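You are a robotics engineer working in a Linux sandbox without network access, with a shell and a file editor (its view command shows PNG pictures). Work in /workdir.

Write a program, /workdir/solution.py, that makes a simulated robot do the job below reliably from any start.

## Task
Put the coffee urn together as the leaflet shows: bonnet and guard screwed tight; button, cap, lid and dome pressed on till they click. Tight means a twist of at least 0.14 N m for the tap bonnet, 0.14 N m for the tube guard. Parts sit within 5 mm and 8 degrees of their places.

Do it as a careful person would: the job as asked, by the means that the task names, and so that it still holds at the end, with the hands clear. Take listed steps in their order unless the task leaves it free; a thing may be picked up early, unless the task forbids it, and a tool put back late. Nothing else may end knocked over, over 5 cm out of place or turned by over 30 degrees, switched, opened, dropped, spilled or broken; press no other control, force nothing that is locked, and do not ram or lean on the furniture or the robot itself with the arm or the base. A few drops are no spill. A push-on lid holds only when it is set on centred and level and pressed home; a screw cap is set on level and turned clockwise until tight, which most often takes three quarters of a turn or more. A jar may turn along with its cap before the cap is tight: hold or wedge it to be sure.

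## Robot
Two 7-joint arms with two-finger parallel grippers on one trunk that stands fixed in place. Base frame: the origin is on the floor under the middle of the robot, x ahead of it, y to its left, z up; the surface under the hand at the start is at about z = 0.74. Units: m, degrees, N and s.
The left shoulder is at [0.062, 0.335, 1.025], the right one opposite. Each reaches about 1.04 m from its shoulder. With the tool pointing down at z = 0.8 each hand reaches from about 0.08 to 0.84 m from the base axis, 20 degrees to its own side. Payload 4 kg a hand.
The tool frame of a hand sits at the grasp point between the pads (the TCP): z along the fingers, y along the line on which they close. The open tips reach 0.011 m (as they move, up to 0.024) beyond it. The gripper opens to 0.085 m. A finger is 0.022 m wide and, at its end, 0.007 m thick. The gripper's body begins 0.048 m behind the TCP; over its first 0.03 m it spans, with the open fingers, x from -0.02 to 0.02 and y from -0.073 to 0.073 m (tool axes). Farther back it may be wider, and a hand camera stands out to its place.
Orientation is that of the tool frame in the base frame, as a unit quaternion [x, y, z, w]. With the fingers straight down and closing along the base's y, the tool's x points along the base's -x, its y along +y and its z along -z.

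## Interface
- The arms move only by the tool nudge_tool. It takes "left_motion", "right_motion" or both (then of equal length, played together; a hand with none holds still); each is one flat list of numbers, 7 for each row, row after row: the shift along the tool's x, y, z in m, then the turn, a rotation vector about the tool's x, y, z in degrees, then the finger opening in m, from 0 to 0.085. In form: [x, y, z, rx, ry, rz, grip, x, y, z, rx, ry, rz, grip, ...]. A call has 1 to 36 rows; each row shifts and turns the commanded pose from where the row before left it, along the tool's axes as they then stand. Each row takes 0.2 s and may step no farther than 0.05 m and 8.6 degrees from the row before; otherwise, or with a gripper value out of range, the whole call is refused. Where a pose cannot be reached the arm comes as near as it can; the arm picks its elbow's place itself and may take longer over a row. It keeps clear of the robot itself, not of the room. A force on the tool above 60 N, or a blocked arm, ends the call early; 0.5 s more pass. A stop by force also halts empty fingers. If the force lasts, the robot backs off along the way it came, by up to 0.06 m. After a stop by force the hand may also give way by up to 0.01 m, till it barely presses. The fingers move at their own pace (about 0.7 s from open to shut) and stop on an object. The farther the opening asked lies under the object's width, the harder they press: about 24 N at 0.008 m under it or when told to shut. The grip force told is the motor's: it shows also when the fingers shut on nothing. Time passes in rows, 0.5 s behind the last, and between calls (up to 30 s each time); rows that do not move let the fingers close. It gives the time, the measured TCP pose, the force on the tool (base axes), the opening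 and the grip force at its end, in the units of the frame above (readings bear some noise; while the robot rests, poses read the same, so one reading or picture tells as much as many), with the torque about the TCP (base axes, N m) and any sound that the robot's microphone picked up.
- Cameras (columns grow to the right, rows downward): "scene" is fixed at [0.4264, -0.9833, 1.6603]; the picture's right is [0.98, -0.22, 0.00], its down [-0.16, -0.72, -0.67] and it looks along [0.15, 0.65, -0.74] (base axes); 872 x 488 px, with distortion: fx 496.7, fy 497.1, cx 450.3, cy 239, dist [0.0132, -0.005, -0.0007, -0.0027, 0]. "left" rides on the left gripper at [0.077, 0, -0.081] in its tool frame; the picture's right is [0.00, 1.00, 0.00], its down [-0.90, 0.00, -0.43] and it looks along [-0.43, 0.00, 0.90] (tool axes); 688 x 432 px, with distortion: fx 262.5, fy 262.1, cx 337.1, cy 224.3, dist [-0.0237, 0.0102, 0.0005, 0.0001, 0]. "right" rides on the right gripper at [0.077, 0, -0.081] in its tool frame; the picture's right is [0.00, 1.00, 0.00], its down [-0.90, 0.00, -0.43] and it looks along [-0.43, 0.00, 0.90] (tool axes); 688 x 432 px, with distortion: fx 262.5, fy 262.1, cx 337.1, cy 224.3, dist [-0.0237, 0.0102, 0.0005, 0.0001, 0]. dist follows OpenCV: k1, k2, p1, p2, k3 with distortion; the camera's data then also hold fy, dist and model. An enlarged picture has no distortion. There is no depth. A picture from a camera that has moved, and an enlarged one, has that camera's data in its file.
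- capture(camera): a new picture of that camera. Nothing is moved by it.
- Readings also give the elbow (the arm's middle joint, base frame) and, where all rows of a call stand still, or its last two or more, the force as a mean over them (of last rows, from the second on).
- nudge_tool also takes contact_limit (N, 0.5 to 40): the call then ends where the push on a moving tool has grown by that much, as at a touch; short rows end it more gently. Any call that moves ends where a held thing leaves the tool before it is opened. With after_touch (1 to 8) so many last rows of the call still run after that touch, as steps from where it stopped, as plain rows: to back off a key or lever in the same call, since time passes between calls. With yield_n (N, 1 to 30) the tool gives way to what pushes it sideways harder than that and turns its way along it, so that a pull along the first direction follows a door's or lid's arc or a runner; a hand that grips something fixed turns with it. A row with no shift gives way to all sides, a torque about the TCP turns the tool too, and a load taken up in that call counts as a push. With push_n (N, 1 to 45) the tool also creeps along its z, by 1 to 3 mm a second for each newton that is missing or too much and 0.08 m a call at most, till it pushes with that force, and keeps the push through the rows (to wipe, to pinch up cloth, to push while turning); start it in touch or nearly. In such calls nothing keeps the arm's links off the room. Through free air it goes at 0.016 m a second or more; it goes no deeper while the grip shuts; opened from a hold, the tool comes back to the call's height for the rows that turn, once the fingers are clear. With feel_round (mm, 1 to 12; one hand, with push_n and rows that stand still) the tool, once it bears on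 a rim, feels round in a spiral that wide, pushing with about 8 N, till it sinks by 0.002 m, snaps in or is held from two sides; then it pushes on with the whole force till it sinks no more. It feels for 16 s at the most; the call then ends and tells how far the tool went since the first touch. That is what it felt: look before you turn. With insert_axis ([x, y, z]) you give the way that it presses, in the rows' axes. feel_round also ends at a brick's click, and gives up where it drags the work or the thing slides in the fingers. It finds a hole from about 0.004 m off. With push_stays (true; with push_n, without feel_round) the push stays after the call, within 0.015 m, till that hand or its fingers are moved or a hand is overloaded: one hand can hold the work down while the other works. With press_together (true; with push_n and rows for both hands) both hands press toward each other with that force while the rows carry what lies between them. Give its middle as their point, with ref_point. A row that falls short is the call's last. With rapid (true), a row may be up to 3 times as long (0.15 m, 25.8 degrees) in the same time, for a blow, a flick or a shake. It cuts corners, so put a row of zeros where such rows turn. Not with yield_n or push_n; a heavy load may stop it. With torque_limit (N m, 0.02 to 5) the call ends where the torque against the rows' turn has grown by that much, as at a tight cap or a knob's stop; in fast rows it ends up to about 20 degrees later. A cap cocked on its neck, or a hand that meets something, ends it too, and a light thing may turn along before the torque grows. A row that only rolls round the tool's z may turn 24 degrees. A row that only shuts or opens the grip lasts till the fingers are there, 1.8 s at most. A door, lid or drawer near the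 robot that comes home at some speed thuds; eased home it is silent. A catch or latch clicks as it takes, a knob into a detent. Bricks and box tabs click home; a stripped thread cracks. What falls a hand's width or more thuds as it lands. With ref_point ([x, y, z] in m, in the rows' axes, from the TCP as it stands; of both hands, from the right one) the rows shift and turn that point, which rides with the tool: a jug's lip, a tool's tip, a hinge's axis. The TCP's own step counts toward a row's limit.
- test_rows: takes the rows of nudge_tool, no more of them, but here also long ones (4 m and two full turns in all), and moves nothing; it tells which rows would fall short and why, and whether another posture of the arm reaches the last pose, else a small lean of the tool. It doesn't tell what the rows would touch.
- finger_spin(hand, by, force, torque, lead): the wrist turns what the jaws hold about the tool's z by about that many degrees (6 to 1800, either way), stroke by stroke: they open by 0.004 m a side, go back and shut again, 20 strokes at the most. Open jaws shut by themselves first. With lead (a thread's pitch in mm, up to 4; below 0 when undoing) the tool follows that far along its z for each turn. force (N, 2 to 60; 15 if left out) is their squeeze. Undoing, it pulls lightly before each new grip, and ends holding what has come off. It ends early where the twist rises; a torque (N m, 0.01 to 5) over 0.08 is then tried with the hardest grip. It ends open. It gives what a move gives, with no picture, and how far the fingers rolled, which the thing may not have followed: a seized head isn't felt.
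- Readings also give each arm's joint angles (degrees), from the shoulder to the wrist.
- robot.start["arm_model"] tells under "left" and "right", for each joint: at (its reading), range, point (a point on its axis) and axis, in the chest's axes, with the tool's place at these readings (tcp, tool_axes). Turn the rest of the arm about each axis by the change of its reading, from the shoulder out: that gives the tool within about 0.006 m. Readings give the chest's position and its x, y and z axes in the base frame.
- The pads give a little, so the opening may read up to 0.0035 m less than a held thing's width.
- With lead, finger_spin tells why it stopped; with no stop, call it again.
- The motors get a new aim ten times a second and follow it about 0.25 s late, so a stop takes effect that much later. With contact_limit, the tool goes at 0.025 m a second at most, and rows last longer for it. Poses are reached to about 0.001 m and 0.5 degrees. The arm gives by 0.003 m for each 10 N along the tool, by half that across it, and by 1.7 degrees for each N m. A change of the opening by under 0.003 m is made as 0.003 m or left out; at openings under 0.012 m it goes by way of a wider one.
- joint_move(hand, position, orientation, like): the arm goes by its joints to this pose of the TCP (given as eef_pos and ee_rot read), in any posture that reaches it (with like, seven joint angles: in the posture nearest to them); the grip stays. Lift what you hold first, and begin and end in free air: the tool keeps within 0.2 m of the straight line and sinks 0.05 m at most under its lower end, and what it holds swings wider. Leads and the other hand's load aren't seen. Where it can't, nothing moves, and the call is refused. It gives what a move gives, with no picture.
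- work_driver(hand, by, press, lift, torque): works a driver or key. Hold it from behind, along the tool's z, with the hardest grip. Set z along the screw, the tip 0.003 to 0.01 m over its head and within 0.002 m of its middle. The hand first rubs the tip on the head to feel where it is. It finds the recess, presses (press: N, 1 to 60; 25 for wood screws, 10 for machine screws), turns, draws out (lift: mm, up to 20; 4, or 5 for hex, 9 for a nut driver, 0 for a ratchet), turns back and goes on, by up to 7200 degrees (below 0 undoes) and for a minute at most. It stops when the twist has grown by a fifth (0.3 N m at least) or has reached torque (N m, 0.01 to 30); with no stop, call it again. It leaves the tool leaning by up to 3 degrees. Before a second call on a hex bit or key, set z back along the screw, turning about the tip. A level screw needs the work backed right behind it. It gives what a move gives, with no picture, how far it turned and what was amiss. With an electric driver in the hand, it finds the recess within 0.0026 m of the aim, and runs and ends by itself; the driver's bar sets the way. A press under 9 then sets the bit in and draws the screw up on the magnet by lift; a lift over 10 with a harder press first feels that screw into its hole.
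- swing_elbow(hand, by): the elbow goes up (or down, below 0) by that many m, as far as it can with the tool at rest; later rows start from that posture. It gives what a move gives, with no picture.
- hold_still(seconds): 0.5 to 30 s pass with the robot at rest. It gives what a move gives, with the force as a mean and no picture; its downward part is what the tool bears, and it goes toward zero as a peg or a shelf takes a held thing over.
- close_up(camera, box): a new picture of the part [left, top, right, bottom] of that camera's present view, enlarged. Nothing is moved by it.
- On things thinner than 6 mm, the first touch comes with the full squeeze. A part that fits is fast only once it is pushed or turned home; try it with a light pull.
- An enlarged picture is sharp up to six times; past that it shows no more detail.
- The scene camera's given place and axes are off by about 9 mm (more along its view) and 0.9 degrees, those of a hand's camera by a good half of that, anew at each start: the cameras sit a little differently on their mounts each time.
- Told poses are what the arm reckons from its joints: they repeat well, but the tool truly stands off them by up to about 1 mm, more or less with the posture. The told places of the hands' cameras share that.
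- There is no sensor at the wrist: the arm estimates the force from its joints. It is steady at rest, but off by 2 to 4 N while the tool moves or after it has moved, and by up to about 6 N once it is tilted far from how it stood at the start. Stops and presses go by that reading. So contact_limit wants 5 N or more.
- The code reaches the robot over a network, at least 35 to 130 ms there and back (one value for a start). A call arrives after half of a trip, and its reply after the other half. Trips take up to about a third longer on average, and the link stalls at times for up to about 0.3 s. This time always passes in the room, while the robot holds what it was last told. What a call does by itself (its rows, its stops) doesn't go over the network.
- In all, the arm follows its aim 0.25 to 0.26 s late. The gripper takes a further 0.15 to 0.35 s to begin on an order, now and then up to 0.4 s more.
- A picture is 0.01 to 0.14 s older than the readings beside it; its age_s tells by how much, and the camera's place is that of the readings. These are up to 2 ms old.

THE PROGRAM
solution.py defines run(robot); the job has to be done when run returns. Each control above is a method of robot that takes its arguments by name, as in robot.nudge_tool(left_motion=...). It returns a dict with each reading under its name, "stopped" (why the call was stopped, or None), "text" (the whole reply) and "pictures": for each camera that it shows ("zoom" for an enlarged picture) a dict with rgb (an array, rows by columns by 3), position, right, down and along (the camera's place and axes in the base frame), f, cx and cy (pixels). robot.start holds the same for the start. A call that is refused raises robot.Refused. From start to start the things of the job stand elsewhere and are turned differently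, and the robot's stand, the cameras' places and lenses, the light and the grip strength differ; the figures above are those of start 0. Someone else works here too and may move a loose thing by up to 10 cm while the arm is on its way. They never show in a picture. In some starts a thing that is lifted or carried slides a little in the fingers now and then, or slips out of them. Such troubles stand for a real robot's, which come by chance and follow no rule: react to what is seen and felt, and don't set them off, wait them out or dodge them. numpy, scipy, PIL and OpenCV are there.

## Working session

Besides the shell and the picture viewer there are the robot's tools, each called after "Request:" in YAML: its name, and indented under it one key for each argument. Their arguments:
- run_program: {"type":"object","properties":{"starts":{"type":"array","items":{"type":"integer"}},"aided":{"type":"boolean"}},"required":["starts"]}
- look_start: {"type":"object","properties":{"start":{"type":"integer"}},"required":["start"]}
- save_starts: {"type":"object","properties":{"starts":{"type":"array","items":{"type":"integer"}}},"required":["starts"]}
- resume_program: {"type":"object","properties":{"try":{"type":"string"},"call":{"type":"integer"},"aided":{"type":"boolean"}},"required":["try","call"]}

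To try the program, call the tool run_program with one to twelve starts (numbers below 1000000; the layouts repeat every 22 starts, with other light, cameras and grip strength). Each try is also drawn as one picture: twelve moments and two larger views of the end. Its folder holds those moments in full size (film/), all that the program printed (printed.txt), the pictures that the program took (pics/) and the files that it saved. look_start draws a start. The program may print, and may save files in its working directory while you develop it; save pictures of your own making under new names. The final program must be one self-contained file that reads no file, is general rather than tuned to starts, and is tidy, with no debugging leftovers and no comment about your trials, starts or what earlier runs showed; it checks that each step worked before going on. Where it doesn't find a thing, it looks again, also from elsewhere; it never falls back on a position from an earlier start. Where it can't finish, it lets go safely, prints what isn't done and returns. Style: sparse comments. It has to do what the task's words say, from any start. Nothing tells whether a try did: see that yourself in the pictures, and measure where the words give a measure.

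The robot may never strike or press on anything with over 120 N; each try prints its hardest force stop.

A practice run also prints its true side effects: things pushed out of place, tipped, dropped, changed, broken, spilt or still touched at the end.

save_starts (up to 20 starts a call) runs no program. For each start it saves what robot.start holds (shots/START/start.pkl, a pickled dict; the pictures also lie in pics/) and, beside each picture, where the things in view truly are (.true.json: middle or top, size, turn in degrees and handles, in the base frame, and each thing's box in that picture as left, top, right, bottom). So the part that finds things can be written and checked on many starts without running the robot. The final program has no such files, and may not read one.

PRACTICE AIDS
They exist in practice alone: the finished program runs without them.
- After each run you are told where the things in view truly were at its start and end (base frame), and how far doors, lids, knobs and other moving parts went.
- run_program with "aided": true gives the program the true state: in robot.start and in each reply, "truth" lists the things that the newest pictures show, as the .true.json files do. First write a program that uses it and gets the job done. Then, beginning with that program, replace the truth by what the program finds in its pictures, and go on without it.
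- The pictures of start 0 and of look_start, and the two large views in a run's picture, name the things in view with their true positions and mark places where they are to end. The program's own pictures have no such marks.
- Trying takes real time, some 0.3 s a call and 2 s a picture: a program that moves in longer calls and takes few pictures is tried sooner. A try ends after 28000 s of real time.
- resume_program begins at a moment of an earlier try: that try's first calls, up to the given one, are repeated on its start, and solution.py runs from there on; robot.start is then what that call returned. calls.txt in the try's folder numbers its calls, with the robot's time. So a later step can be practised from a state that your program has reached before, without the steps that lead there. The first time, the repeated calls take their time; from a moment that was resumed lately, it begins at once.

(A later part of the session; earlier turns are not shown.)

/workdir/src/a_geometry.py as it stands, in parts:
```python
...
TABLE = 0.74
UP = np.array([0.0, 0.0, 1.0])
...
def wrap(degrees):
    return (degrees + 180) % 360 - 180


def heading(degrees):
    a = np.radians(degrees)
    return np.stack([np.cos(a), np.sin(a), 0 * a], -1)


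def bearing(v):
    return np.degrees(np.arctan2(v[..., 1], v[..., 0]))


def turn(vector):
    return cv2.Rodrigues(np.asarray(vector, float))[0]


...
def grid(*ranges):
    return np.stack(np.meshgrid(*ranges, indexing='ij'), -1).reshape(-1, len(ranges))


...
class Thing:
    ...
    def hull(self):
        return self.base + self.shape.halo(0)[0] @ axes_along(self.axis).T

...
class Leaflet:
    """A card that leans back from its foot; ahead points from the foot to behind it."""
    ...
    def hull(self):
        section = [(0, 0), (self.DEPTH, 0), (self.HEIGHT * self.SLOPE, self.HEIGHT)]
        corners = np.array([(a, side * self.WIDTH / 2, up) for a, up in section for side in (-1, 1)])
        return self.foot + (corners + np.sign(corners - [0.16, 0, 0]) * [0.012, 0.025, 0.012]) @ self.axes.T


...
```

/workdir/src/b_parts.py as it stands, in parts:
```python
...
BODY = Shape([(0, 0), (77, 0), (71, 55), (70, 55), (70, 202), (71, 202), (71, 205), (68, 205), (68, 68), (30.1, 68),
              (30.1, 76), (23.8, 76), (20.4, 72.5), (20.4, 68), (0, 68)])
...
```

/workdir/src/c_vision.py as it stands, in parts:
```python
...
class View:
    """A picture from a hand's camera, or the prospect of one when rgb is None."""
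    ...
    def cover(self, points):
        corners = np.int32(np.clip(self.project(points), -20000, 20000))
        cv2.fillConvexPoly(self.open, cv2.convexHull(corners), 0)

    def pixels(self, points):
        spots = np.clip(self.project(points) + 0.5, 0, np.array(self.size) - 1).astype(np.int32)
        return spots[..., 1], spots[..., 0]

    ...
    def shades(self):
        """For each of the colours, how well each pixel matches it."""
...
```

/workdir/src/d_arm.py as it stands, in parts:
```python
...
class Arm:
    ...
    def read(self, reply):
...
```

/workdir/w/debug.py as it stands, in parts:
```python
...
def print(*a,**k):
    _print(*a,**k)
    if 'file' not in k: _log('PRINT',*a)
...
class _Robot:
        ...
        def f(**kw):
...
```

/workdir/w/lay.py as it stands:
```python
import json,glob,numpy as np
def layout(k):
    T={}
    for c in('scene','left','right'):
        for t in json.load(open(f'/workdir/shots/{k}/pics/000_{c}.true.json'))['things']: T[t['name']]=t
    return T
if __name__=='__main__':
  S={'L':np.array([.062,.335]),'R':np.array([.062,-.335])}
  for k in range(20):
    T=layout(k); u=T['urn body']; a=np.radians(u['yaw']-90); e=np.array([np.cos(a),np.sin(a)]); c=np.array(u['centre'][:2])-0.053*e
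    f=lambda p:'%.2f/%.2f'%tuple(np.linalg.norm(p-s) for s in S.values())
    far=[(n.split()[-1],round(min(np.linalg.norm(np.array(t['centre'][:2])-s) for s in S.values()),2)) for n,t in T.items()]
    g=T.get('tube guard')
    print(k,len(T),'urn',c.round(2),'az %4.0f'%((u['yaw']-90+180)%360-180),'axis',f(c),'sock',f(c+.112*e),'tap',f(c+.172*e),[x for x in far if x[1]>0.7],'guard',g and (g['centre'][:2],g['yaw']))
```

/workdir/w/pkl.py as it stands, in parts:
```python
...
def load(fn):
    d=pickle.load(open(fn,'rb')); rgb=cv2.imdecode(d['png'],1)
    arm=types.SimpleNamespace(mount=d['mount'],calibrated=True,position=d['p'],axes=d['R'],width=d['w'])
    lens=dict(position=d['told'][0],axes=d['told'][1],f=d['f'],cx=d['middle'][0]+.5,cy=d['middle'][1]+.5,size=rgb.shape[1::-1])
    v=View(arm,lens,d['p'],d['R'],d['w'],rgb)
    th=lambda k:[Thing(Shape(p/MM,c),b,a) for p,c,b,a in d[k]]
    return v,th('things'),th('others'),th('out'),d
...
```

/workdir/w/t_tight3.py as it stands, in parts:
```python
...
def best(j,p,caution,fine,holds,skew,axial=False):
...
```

```bash
cd /workdir && cat > w/t_leaf.py <<'E'
exec(open('/workdir/w/fake.py').read().split("if __name__")[0])
import types,os
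out=[]
for run in sorted(glob.glob('/workdir/runs/03[3-9]_*'))+sorted(glob.glob('/workdir/runs/02[67]_*')):
    if not os.path.exists(run+'/wide.pkl'): continue
    W,T0,T=pickle.load(open(run+'/wide.pkl','rb')); V=[]
    if not T0 or 'leaflet' not in T0: continue
    for d in W:
        if d['ctx']=='survey':
            rgb=cv2.imdecode(d['png'],1); arm=types.SimpleNamespace(mount=np.zeros(6),calibrated=False)
            V.append(View(arm,dict(position=d['told'][0],axes=d['told'][1],f=d['f'],cx=d['middle'][0]+.5,cy=d['middle'][1]+.5,size=rgb.shape[1::-1]),d['p'],d['R'],d['w'],rgb))
    st=sorted(glob.glob(run+'/state_*.pkl'),key=lambda f:int(f.split('_')[-1][:-4]))[0]; d=pickle.load(open(st,'rb'))
    for v in V: v.cover(Thing(BODY,d['foot']).hull())
    area=d['area']; xs,ys=np.arange(*area[:2],0.004),np.arange(*area[2:],0.004); cells=grid(xs,ys,[TABLE])
    bare=np.max([(v.shades[0]*v.open)[v.pixels(cells)] for v in V],0)
    out.append((run.split('/')[-1],area,np.float32(bare).reshape(len(xs),-1),T0['leaflet']))
pickle.dump(out,open('/workdir/w/leaf.pkl','wb')); print(len(out))
E
python3 w/t_leaf.py; cat > w/t_leaf2.py <<'E'
exec(open('/workdir/w/fake.py').read().split("if __name__")[0])
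D=pickle.load(open('/workdir/w/leaf.pkl','rb')); reach=np.arange(-62,63)*0.004
def find(area,bare,endw):
    xs,ys=np.arange(*area[:2],0.004),np.arange(*area[2:],0.004); cells,best=grid(xs,ys,[TABLE]),(0.0,None)
    for yaw in range(-40,41,2):
        ahead,side,_=(grid(reach,reach,[0])@turn(UP*np.radians(yaw))).T
        outside=np.maximum(0.004-ahead,np.abs(side)-Leaflet.WIDTH/2)
        kernel=(np.sign(outside)*(np.abs(outside)<0.02)*(ahead<0.06)*np.where((np.abs(side)>0.19)&(ahead>0.004)&(ahead<0.03),endw,1)).reshape(len(reach),-1)
        score=cv2.filter2D(bare,-1,kernel/kernel[kernel>0].sum(),borderType=cv2.BORDER_CONSTANT).ravel()*(cells[:,0]<area[1]-0.15)
        if score.max()>best[0]: best=score.max(),Leaflet(cells[score.argmax()],yaw)
    return best
for endw in(1,4,8):
    R=[]
    for n,area,bare,t in D:
        s,l=find(area,bare,endw); R.append(np.r_[(l.centre-t['centre'])[:2]*1000,wrap(bearing(l.axes[:,0])-t['yaw']-90),s*100])
    R=np.array(R); print(endw,'mean',R.mean(0).round(1),'min',R.min(0).round(1),'max',R.max(0).round(1),np.sort(R[:,1])[:5].round())
n,area,bare,t=[d for d in D if d[0]=='039_start101'][0]
im=cv2.cvtColor(np.uint8(bare*255),8); im=cv2.resize(im,None,fx=3,fy=3,interpolation=0); L=Leaflet(np.r_[np.array(t['centre'][:2])-heading(t['yaw']+90.)[:2]*0.0965,TABLE],t['yaw']+90)
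for s in(-1,1):
    p=L.foot+L.axes@[0,s*0.21,0]; cv2.circle(im,(int((p[1]-area[2])/0.004*3),int((p[0]-area[0])/0.004*3)),4,(0,0,255),-1)
cv2.imwrite('/workdir/w/m1.png',im)
E
python3 w/t_leaf2.py
```

```text
58
1 mean [ 3.7 -4.8 -0.6 88.3] min [ -3.5 -46.   -4.   76.2] max [15.6  8.8  2.  96. ] [-46. -19. -17. -14. -14.]
4 mean [ 4.2 -4.5 -0.7 85.5] min [ -3.5 -19.2  -4.   69.6] max [15.6  8.8  2.  94.9] [-19. -17. -16. -14. -14.]
8 mean [ 4.3 -4.7 -0.7 83.6] min [ -7.5 -19.2  -4.   65. ] max [19.6  5.6  2.  95.8] [-19. -17. -16. -14. -14.]
```

View /workdir/w/m1.png

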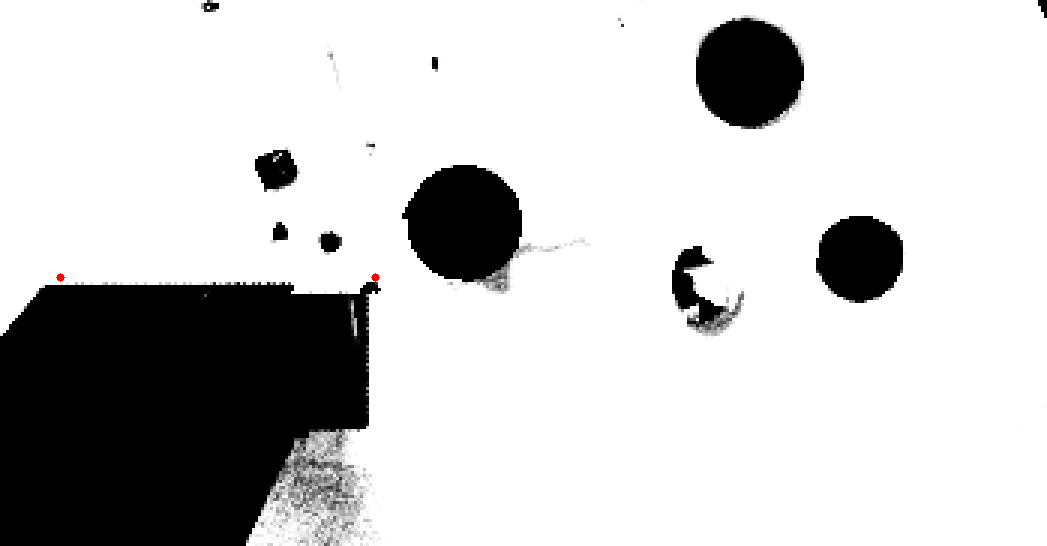

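```bash
cd /workdir; wc -l src/*.py; cat w/ed.py; cat w/build.py
```

```text
  283 src/a_geometry.py
   89 src/b_parts.py
  403 src/c_vision.py
  178 src/d_arm.py
  279 src/e_plan.py
  482 src/f_job.py
 1714 total
def sub(f,a,b,n=1):
    f={'a':'a_geometry','b':'b_parts','c':'c_vision','d':'d_arm','e':'e_plan','f':'f_job'}.get(f,f); f=f if '/' in f else '/workdir/src/%s.py'%f
    s=open(f).read(); assert s.count(a)>=1,(f,a); assert n==0 or s.count(a)==1,('many',f,a); open(f,'w').write(s.replace(a,b))
def swap(f,start,end,new):
    """replace from start up to (not including) end"""
    f={'a':'a_geometry','b':'b_parts','c':'c_vision','d':'d_arm','e':'e_plan','f':'f_job'}.get(f,f); f=f if '/' in f else '/workdir/src/%s.py'%f
    s=open(f).read(); i=s.index(start); j=s.index(end,i+1) if end else len(s); open(f,'w').write(s[:i]+new+s[j:])
"""build.py [final] | [resume state file]"""
import sys,glob
s=''.join(open(f).read() for f in sorted(glob.glob('/workdir/src/*.py')))
if sys.argv[1:]!=['final']: s+='\nRESUME=%r\n'%(sys.argv[1] if sys.argv[1:] else None)+open('/workdir/w/debug.py').read()
compile(s,'solution.py','exec'); open('/workdir/solution.py','w').write(s); print(len(s.split('\n')),'lines')
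```

```bash
cd /workdir; cat src/a_geometry.py src/b_parts.py
```

```text
"""Puts the coffee urn together in the leaflet's order, guided by the two hand cameras.

A hand pose is [x, y, z, yaw, tilt]: yaw is the bearing of the hand's camera side, and a
positive tilt leans the fingers toward that side. Profiles and heights over the table are in mm.
"""
import re
from contextlib import suppress
from functools import cached_property, lru_cache
from itertools import product

import cv2
import numpy as np
from scipy.sparse.csgraph import dijkstra
from scipy.spatial.transform import Rotation

MM = 0.001
TABLE = 0.74
UP = np.array([0.0, 0.0, 1.0])
GAP = 3 * MM
FINGERTIP = 0.0235
UPPER_ARM, FOREARM, WRIST = 0.4208, 0.3143, 0.3095


class Setback(Exception):
    """A step went wrong in a way that a fresh attempt may mend."""


class Cramped(Setback):
    """A part lies where the hands cannot get at it properly."""


# ---------------------------------------------------------------- geometry

def norm(v):
    return np.sqrt((v * v).sum(-1))


def unit(v):
    return v / np.maximum(norm(v), 1e-12)[..., None]


def wrap(degrees):
    return (degrees + 180) % 360 - 180


def heading(degrees):
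    a = np.radians(degrees)
    return np.stack([np.cos(a), np.sin(a), 0 * a], -1)


def bearing(v):
    return np.degrees(np.arctan2(v[..., 1], v[..., 0]))


def turn(vector):
    return cv2.Rodrigues(np.asarray(vector, float))[0]


def leaning(yaw, lean):
    """The unit vector that leans from the vertical toward a bearing."""
    return heading(yaw) * np.sin(np.radians(lean)) + UP * np.cos(np.radians(lean))


def axes_along(axis):
    return turn(heading(bearing(axis) + 90) * np.arccos(np.clip(axis[2], -1, 1)))


def frames(poses):
    """The tool's axes, as columns, for hand poses."""
    ahead, tilt = heading(poses[..., 3]), np.radians(poses[..., 4:])
    x, z = ahead * np.cos(tilt) + UP * np.sin(tilt), ahead * np.sin(tilt) - UP * np.cos(tilt)
    return np.stack([x, np.cross(z, x), z], -1)


def shifted(pose, by):
    return pose + np.r_[by, 0, 0]


def swung(pose, pivot, shift, degrees):
    """The pose after a turn about the vertical through a pivot, and a shift."""
    return np.r_[pivot + shift + turn(UP * np.radians(degrees)) @ (pose[:3] - pivot), pose[3] + degrees, pose[4]]


def pinching(points, poses):
    """The poses, moved to where they have these points between their pads."""
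    along = frames(poses)[..., 2]
    tips = points + along * 0.014
    tips[..., 2] = np.maximum(tips[..., 2], TABLE + 0.003 + 0.011 * norm(along[..., :2]))
    return np.concatenate([tips - along * FINGERTIP, poses[..., 3:]], -1)


def between(a, b, step, angle):
    """Evenly spaced poses after a, up to b."""
    count = int(max(norm(b[:3] - a[:3]) / step, norm(b[3:] - a[3:]) / angle)) + 1
    return a + (b - a) * (np.arange(count)[:, None] + 1) / count


def grid(*ranges):
    return np.stack(np.meshgrid(*ranges, indexing='ij'), -1).reshape(-1, len(ranges))


class Shape:
    """A solid of revolution; its (radius, height) profile runs with the material on its left."""
    CELL, PAD = 0.0005, 0.04

    def __init__(self, profile, colour='steel'):
        self.profile, self.colour = np.array(profile, float) * MM, colour
        self.radius, self.height = self.profile.max(0)
        self.sides = np.diff(self.profile, axis=0)
        self.normals = unit(self.sides)[:, ::-1] * [1, -1]
        size = np.int32(np.array([self.height + 2 * self.PAD, self.radius + self.PAD]) / self.CELL)
        outside = np.ones(size, np.uint8)
        cv2.fillPoly(outside, [np.int32(np.round((self.profile + [0, self.PAD]) / self.CELL))], 0)
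        self.field = cv2.distanceTransform(outside, cv2.DIST_L2, 5) * self.CELL

    def distance(self, points):
        rows = np.clip((points[..., 2] + self.PAD) / self.CELL + 0.5, 0, self.field.shape[0] - 1)
        columns = np.minimum(norm(points[..., :2]) / self.CELL + 0.5, self.field.shape[1] - 1)
        return self.field[rows.astype(int), columns.astype(int)]

    def surface(self, count):
        """Points spread evenly over the outer faces, with their normals."""
        share = (np.arange(12) + 0.5) / 12
        spots = (self.profile[:-1, None] + self.sides[:, None] * share[:, None]).reshape(-1, 2)
        outer = (self.normals[:, 0] > -0.5) | (self.profile[1:, 0] > 0.03)
        area = np.cumsum(spots[:, 0] * np.repeat(norm(self.sides) * outer, 12))
        chosen = np.searchsorted(area, (np.arange(count) + 0.5) / count * area[-1])
        out, normals = heading(np.arange(count) * 137.508), self.normals[chosen // 12]
        return out * spots[chosen, :1] + UP * spots[chosen, 1:], out * normals[:, :1] + UP * normals[:, 1:]

    def halo(self, gap):
        """Points just outside the convex hull, with their normals."""
        normals = np.array([leaning(a + 11 * (b % 2), b) for a, b in grid(range(0, 360, 22), range(15, 180, 25))])
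        reach = np.c_[norm(normals[:, :2]), normals[:, 2]] @ self.profile.T
        corner = self.profile[(reach + np.random.default_rng(0).uniform(0, 3 * MM, reach.shape)).argmax(1)]
        return heading(bearing(normals)) * corner[:, :1] + UP * corner[:, 1:] + normals * gap, normals

    def hides(self, points, eye):
        """Whether the solid lies between each point and the eye."""
        ray = unit(eye - points)
        rise = np.where(np.abs(ray[:, 2:]) < 1e-3, 1e-3, ray[:, 2:])
        (r, z), (dr, dz) = self.profile[:-1].T, self.sides.T
        t, dt = (z - points[:, 2:]) / rise, dz / rise
        x, y = points[:, :1] + t * ray[:, :1], points[:, 1:2] + t * ray[:, 1:2]
        dx, dy = dt * ray[:, :1], dt * ray[:, 1:2]
        a, b, c = dx * dx + dy * dy - dr * dr + 1e-18, x * dx + y * dy - r * dr, x * x + y * y - r * r
        square = b * b - a * c
        hit = False
        for sign in (-1, 1):
            u = (sign * np.sqrt(np.maximum(square, 0)) - b) / a
            hit = hit | ((square > 0) & (u >= 0) & (u <= 1) & (t + u * dt > 0))
        return hit.any(1)

    def outline(self, eye, step):
        """Points and tangents of the creases and silhouettes that the eye sees."""
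        found = []
        for (r, z), below, above in zip(self.profile[1:-1], self.normals, self.normals[1:]):
            out = heading(np.linspace(0, 360, int(np.clip(2 * np.pi * r / step, 12, 160)), endpoint=False))
            points = out * r + UP * z
            first, second = (((eye - points) * (out * n[0] + UP * n[1])).sum(1) > 0 for n in (below, above))
            keep = first != second if below @ above > 0.8 else first | second
            n = unit(below + above)
            found.append(np.c_[points, -out[:, 1], out[:, 0], out[:, 2], out * n[0] + UP * n[1]][keep])
        for (r, z), side, n in zip(self.profile, self.sides, self.normals):
            graze = (r * n[0] - (eye[2] - z) * n[1]) / (norm(eye[:2]) * n[0] + 1e-12)
            count = int(norm(np.cross([side[0], 0, side[1]], unit(np.array([norm(eye[:2]), 0, eye[2] - z])))) / step)
            if n[0] > 0.2 and abs(graze) < 1 and count:
                share = (np.arange(count)[:, None] + 0.5) / count
                for out in heading(bearing(eye) + np.degrees(np.arccos(graze)) * np.array([-1, 1])):
                    along = out * side[0] + UP * side[1]
                    found.append(np.c_[out * r + UP * z + share * along,
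                                       np.tile(np.r_[unit(along), out * n[0] + UP * n[1]], (count, 1))])
        found = np.vstack(found)
        found = found[~self.hides(found[:, :3] + found[:, 6:] * 1e-4, eye)]
        return found[:, :3], found[:, 3:6]

    def rest(self, lean):
        """The height of the base over the table when the axis leans by this much."""
        lean = np.radians(lean)
        return (self.profile[:, 0] * np.sin(lean) - self.profile[:, 1] * np.cos(lean)).max()


class Thing:
    def __init__(self, shape, base=None, axis=UP):
        self.shape, self.base, self.axis = shape, base, axis

    @property
    def centre(self):
        return self.base + self.axis * self.shape.height / 2

    @property
    def extent(self):
        return np.hypot(self.shape.radius, self.shape.height / 2)

    @property
    def lean(self):
        return np.degrees(np.arccos(np.clip(self.axis[2], -1, 1)))

    @property
    def lies(self):
        return 45 < self.lean < 135

    def turned(self, pivot, spin, shift=0.0):
        return Thing(self.shape, pivot + shift + turn(spin) @ (self.base - pivot), turn(spin) @ self.axis)

    def local(self, points):
        return (points - self.base) @ axes_along(self.axis)

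    def distance(self, points):
        return self.shape.distance(self.local(points))

    def hides(self, points, eye):
        return self.shape.hides(self.local(points), self.local(eye))

    def hull(self):
        return self.base + self.shape.halo(0)[0] @ axes_along(self.axis).T

    def outline(self, eye, step):
        points, tangents = self.shape.outline(self.local(eye), step)
        axes = axes_along(self.axis)
        return self.base + points @ axes.T, tangents @ axes.T

    def copy(self):
        return Thing(self.shape, self.base.copy(), self.axis.copy())


def stance(thing, yaws):
    """How far the thing's axis leans toward each bearing."""
    return np.degrees(np.arctan2(heading(yaws) @ thing.axis, thing.axis[2]))


def resting(shape, spot, yaw, lean):
    axis = leaning(yaw, lean)
    return Thing(shape, spot - axis * [1, 1, 0] * shape.height / 2 + UP * shape.rest(lean), axis)


class Leaflet:
    """A card that leans back from its foot; ahead points from the foot to behind it."""
    WIDTH, DEPTH, HEIGHT, SLOPE = 0.42, 0.195, 0.265, 0.577

    def __init__(self, foot, yaw):
        self.foot, self.axes = foot, turn(UP * np.radians(yaw))
        self.centre, self.extent = foot + self.axes @ [self.DEPTH / 2, 0, 0.05], 0.25

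    def distance(self, points):
        ahead, side, up = np.moveaxis((points - self.foot) @ self.axes, -1, 0)
        front = (up * self.SLOPE - ahead) / np.hypot(1, self.SLOPE)
        return np.maximum.reduce([front, np.abs(side) - self.WIDTH / 2, ahead - self.DEPTH, up - self.HEIGHT])

    def hull(self):
        section = [(0, 0), (self.DEPTH, 0), (self.HEIGHT * self.SLOPE, self.HEIGHT)]
        corners = np.array([(a, side * self.WIDTH / 2, up) for a, up in section for side in (-1, 1)])
        return self.foot + (corners + np.sign(corners - [0.16, 0, 0]) * [0.012, 0.025, 0.012]) @ self.axes.T


def hand_boxes(opening):
    """The gripper as boxes (low corner, high corner) in the tool frame."""
    inner = opening / 2 / MM
    back = np.interp(opening, [0.03, 0.05, 0.085], [0, 2, 12.5])
    wide = np.interp(opening, [0.03, 0.085], [65, 73])
    finger = [(11, inner, inner + 8, 17 - back, 23.5 - back), (11, inner, inner + 13, -15 - back, 17 - back),
              (14, inner, inner + 22, -27 - back, -15 - back)]
    for near, far in ((-27, -38), (-38, -49), (-49, -62)):
        finger.append((19, inner, min(wide, np.interp(-far + 2 * back, [25, 70], [inner + 22, wide])), far, near))
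    boxes = [((-x, min(s * a, s * b), low), (x, max(s * a, s * b), high))
             for x, a, b, low, high in finger for s in (-1, 1)]
    boxes += [((-20, -30, -62), (20, 30, -48)), ((-22, -wide, -100), (22, wide, -62)),
              ((-38, -38, -140), (38, 38, -85)), ((38, -16, -115), (98, 16, -80)),
              ((-54, -18, -118), (-38, 18, -80)), ((-46, -46, -170), (80, 46, -140)),
              ((-44, -44, -360), (44, 44, -170))]
    return np.array(boxes) * MM


@lru_cache(None)
def hand_points(opening):
    points = []
    for low, high in hand_boxes(opening):
        step = np.interp(-high[2], [0.02, 0.06, 0.17], [0.008, 0.016, 0.035])
        box = grid(*(np.linspace(a, b, int((b - a) / step) + 2) for a, b in zip(low, high)))
        points.append(box[(np.isclose(box, low) | np.isclose(box, high)).any(1)])
    return np.vstack(points)


# ---------------------------------------------------------------- the urn and its parts

BODY = Shape([(0, 0), (77, 0), (71, 55), (70, 55), (70, 202), (71, 202), (71, 205), (68, 205), (68, 68), (30.1, 68),
              (30.1, 76), (23.8, 76), (20.4, 72.5), (20.4, 68), (0, 68)])
TAP = Shape([(0, 47), (6, 47), (11.5, 68), (11.5, 104), (8.5, 104), (8.5, 78), (0, 78)])
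SOCKET = Shape([(0, 72), (12.5, 72), (12.5, 96), (8, 96), (8, 108), (5.5, 108), (5.5, 96), (0, 96)], 'gold')
PIPE = Shape([(0, 0), (9, 0), (9, 92), (0, 92)])
HANDLE = Shape([(0, 150), (26, 150), (26, 176), (0, 176)], 'black')
HOLDER = Shape([(0, 0), (34, 0), (34, 22), (0, 22)], 'wood')
PARKED_HAND = Shape([(0, 0), (75, 0), (100, 90), (100, 200), (60, 200), (60, 400), (0, 400)])
MOUNTS = {'well': BODY, 'socket': SOCKET, 'tap': TAP}
SITES = {'well': 0.0, 'socket': 0.112, 'tap': 0.172}


class Part(Thing):
    """A part to be fitted at a site of the urn.

    grip: the grip's width, and the fingertips' height on the part.
    heights: where its bottom clears the work, meets its fitting, has surely entered it, and is home.
    leans: how far its axis leans in each way that it can rest; the second is on its side.
    """

    def __init__(self, name, colour, profile, grip, site, heights, finish='set', leans=(0, 90)):
        super().__init__(Shape(profile, colour))
        self.name, self.site, self.finish, self.leans = name, site, finish, leans
        self.width, self.hold = np.array(grip) * MM
        self.clear, self.meet, self.entered, self.seat = TABLE + np.array(heights) * MM
        self.release = max(self.seat, self.entered - 0.012)
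        self.stands = bool(self.shape.radius > self.shape.height / 10)
        mirrored = self.shape.surface(60)[0] * [1, 1, -1] + UP * self.shape.height
        self.reversible = self.shape.distance(mirrored).max() < MM
        self.axis = leaning(0, leans[name == 'guard'])
        self.fitted = self.done = self.fallen = False
        self.missed_at, self.thread, self.setbacks = [], 0, 0

    def lose(self, where, fallen=False):
        self.base, self.fitted = None, False
        self.missed_at.append(where)
        self.fallen |= fallen or len(self.missed_at) > 1

    @property
    def likely_leans(self):
        return self.leans if self.fallen else [round(self.lean, 1)]

    def gripping(self, thing, poses):
        """The poses, moved to where they grip this part in the thing's place."""
        cosine = -frames(poses)[..., 2] @ thing.axis
        hold = min(self.hold, 0.07) if self.lies and thing.base[2] < TABLE + 0.04 else self.hold
        crossing = hold + 0.014 * np.abs(cosine) + 0.011 * np.sqrt(np.maximum(1 - cosine ** 2, 0))
        if self.width > 0.009:  # a rod is only ever taken by its shaft
            crossing = np.where(cosine > -0.15, crossing, self.shape.height - crossing)
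        return pinching(thing.base + thing.axis * crossing[..., None], poses)


TAP_GRIP = Part('tap', 'steel', TAP.profile / MM, (23, 92), 'tap', (104, 104, 104, 0))


def parts_list():
    return [
        Part('plunger', 'steel', [(0, 0), (6.8, 0), (8, 2), (8, 20), (3.5, 20), (3.5, 48), (2.3, 50), (0, 50)],
             (7, 30), 'tap', (104, 104, 81, 78)),
        Part('bonnet', 'black', [(4.2, 15), (4.2, 9), (11.9, 9), (11.9, 0), (16.3, 0), (16.3, 15), (4.2, 15),
                                 (4.2, 14)],
             (32.6, 4), 'tap', (128, 119, 103, 95.5), 'screw', (0, 90, 98, 180)),
        Part('button', 'red', [(0, 10), (3.9, 10), (3.9, 0), (10.4, 0), (11, 0.6), (11, 10), (12, 12), (12, 16),
                               (8, 19), (0, 19)], (24, 5), 'tap', (128, 128, 126, 118), 'press', (0, 85, 180)),
        Part('sight tube', 'blue', [(0, 0), (4, 0), (5, 1.5), (5, 83.5), (4, 85), (0, 85)],
             (10, 63), 'socket', (108, 108, 99, 96)),
        Part('guard', 'steel', [(8.5, 88), (8.5, 0), (13.2, 0), (13.2, 17), (11, 17), (11, 88), (8.5, 88), (8.5, 87)],
             (22, 70), 'socket', (181, 108, 106, 96), 'screw', (0, 91.6, 180)),
        Part('cap', 'gold', [(0, 8), (11.5, 8), (11.5, 0), (14.5, 0), (14.6, 12.3), (11, 15.3), (0, 15.3)],
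             (29.2, 3), 'socket', (184, 184, 182.5, 176), 'press', (0, 90, 180)),
        Part('stem', 'steel', [(0, 0), (18.3, 0), (20, 2), (20, 6.7), (4, 15.2), (4, 49), (9, 49), (9, 53), (4, 53),
                               (4, 125.7), (2.5, 128.5), (0, 128.5)],
             (8, 108), 'well', (205, 76, 71, 68), leans=(0, 97.6)),
        Part('sleeve', 'gold', [(4.6, 20), (4.6, 0), (8.3, 0), (8.85, 0.6), (8.85, 19.4), (8.3, 20), (4.6, 20),
                                (4.6, 19)], (18, 8), 'well', (205, 196, 172, 121)),
        Part('basket', 'steel', [(4.5, 40), (4.5, 0), (56, 0), (58, 2), (58, 40), (56.7, 40), (56.7, 3), (8, 3),
                                 (8, 40), (4.5, 40), (4.5, 39)], (16, 22), 'well', (205, 196, 149, 141), leans=(0,)),
        Part('spreader', 'steel', [(4.5, 19), (4.5, 0), (59, 0), (59, 3), (10, 3), (10, 19), (4.5, 19), (4.5, 18)],
             (19.3, 6.5), 'well', (205, 196, 188, 181.5), leans=(0,)),
        Part('lid', 'steel', [(0, 8), (64, 8), (64, 0), (66.5, 0), (68, 2), (68, 7), (73, 7), (73, 10.6), (50, 20),
                              (15, 26), (15, 40), (8.2, 40), (8.2, 30), (0, 30)],
             (30, 28), 'well', (205, 205, 203.5, 198), 'press', (0,)),
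        Part('dome', 'orange', [(0, 0), (7.3, 0), (8, 2.5), (8, 10), (14, 10), (14, 20), (11, 26), (0, 28)],
             (28, 11), 'well', (238, 238, 235, 228.5), 'press', (0, 90, 53, 157, 180)),
    ]
```

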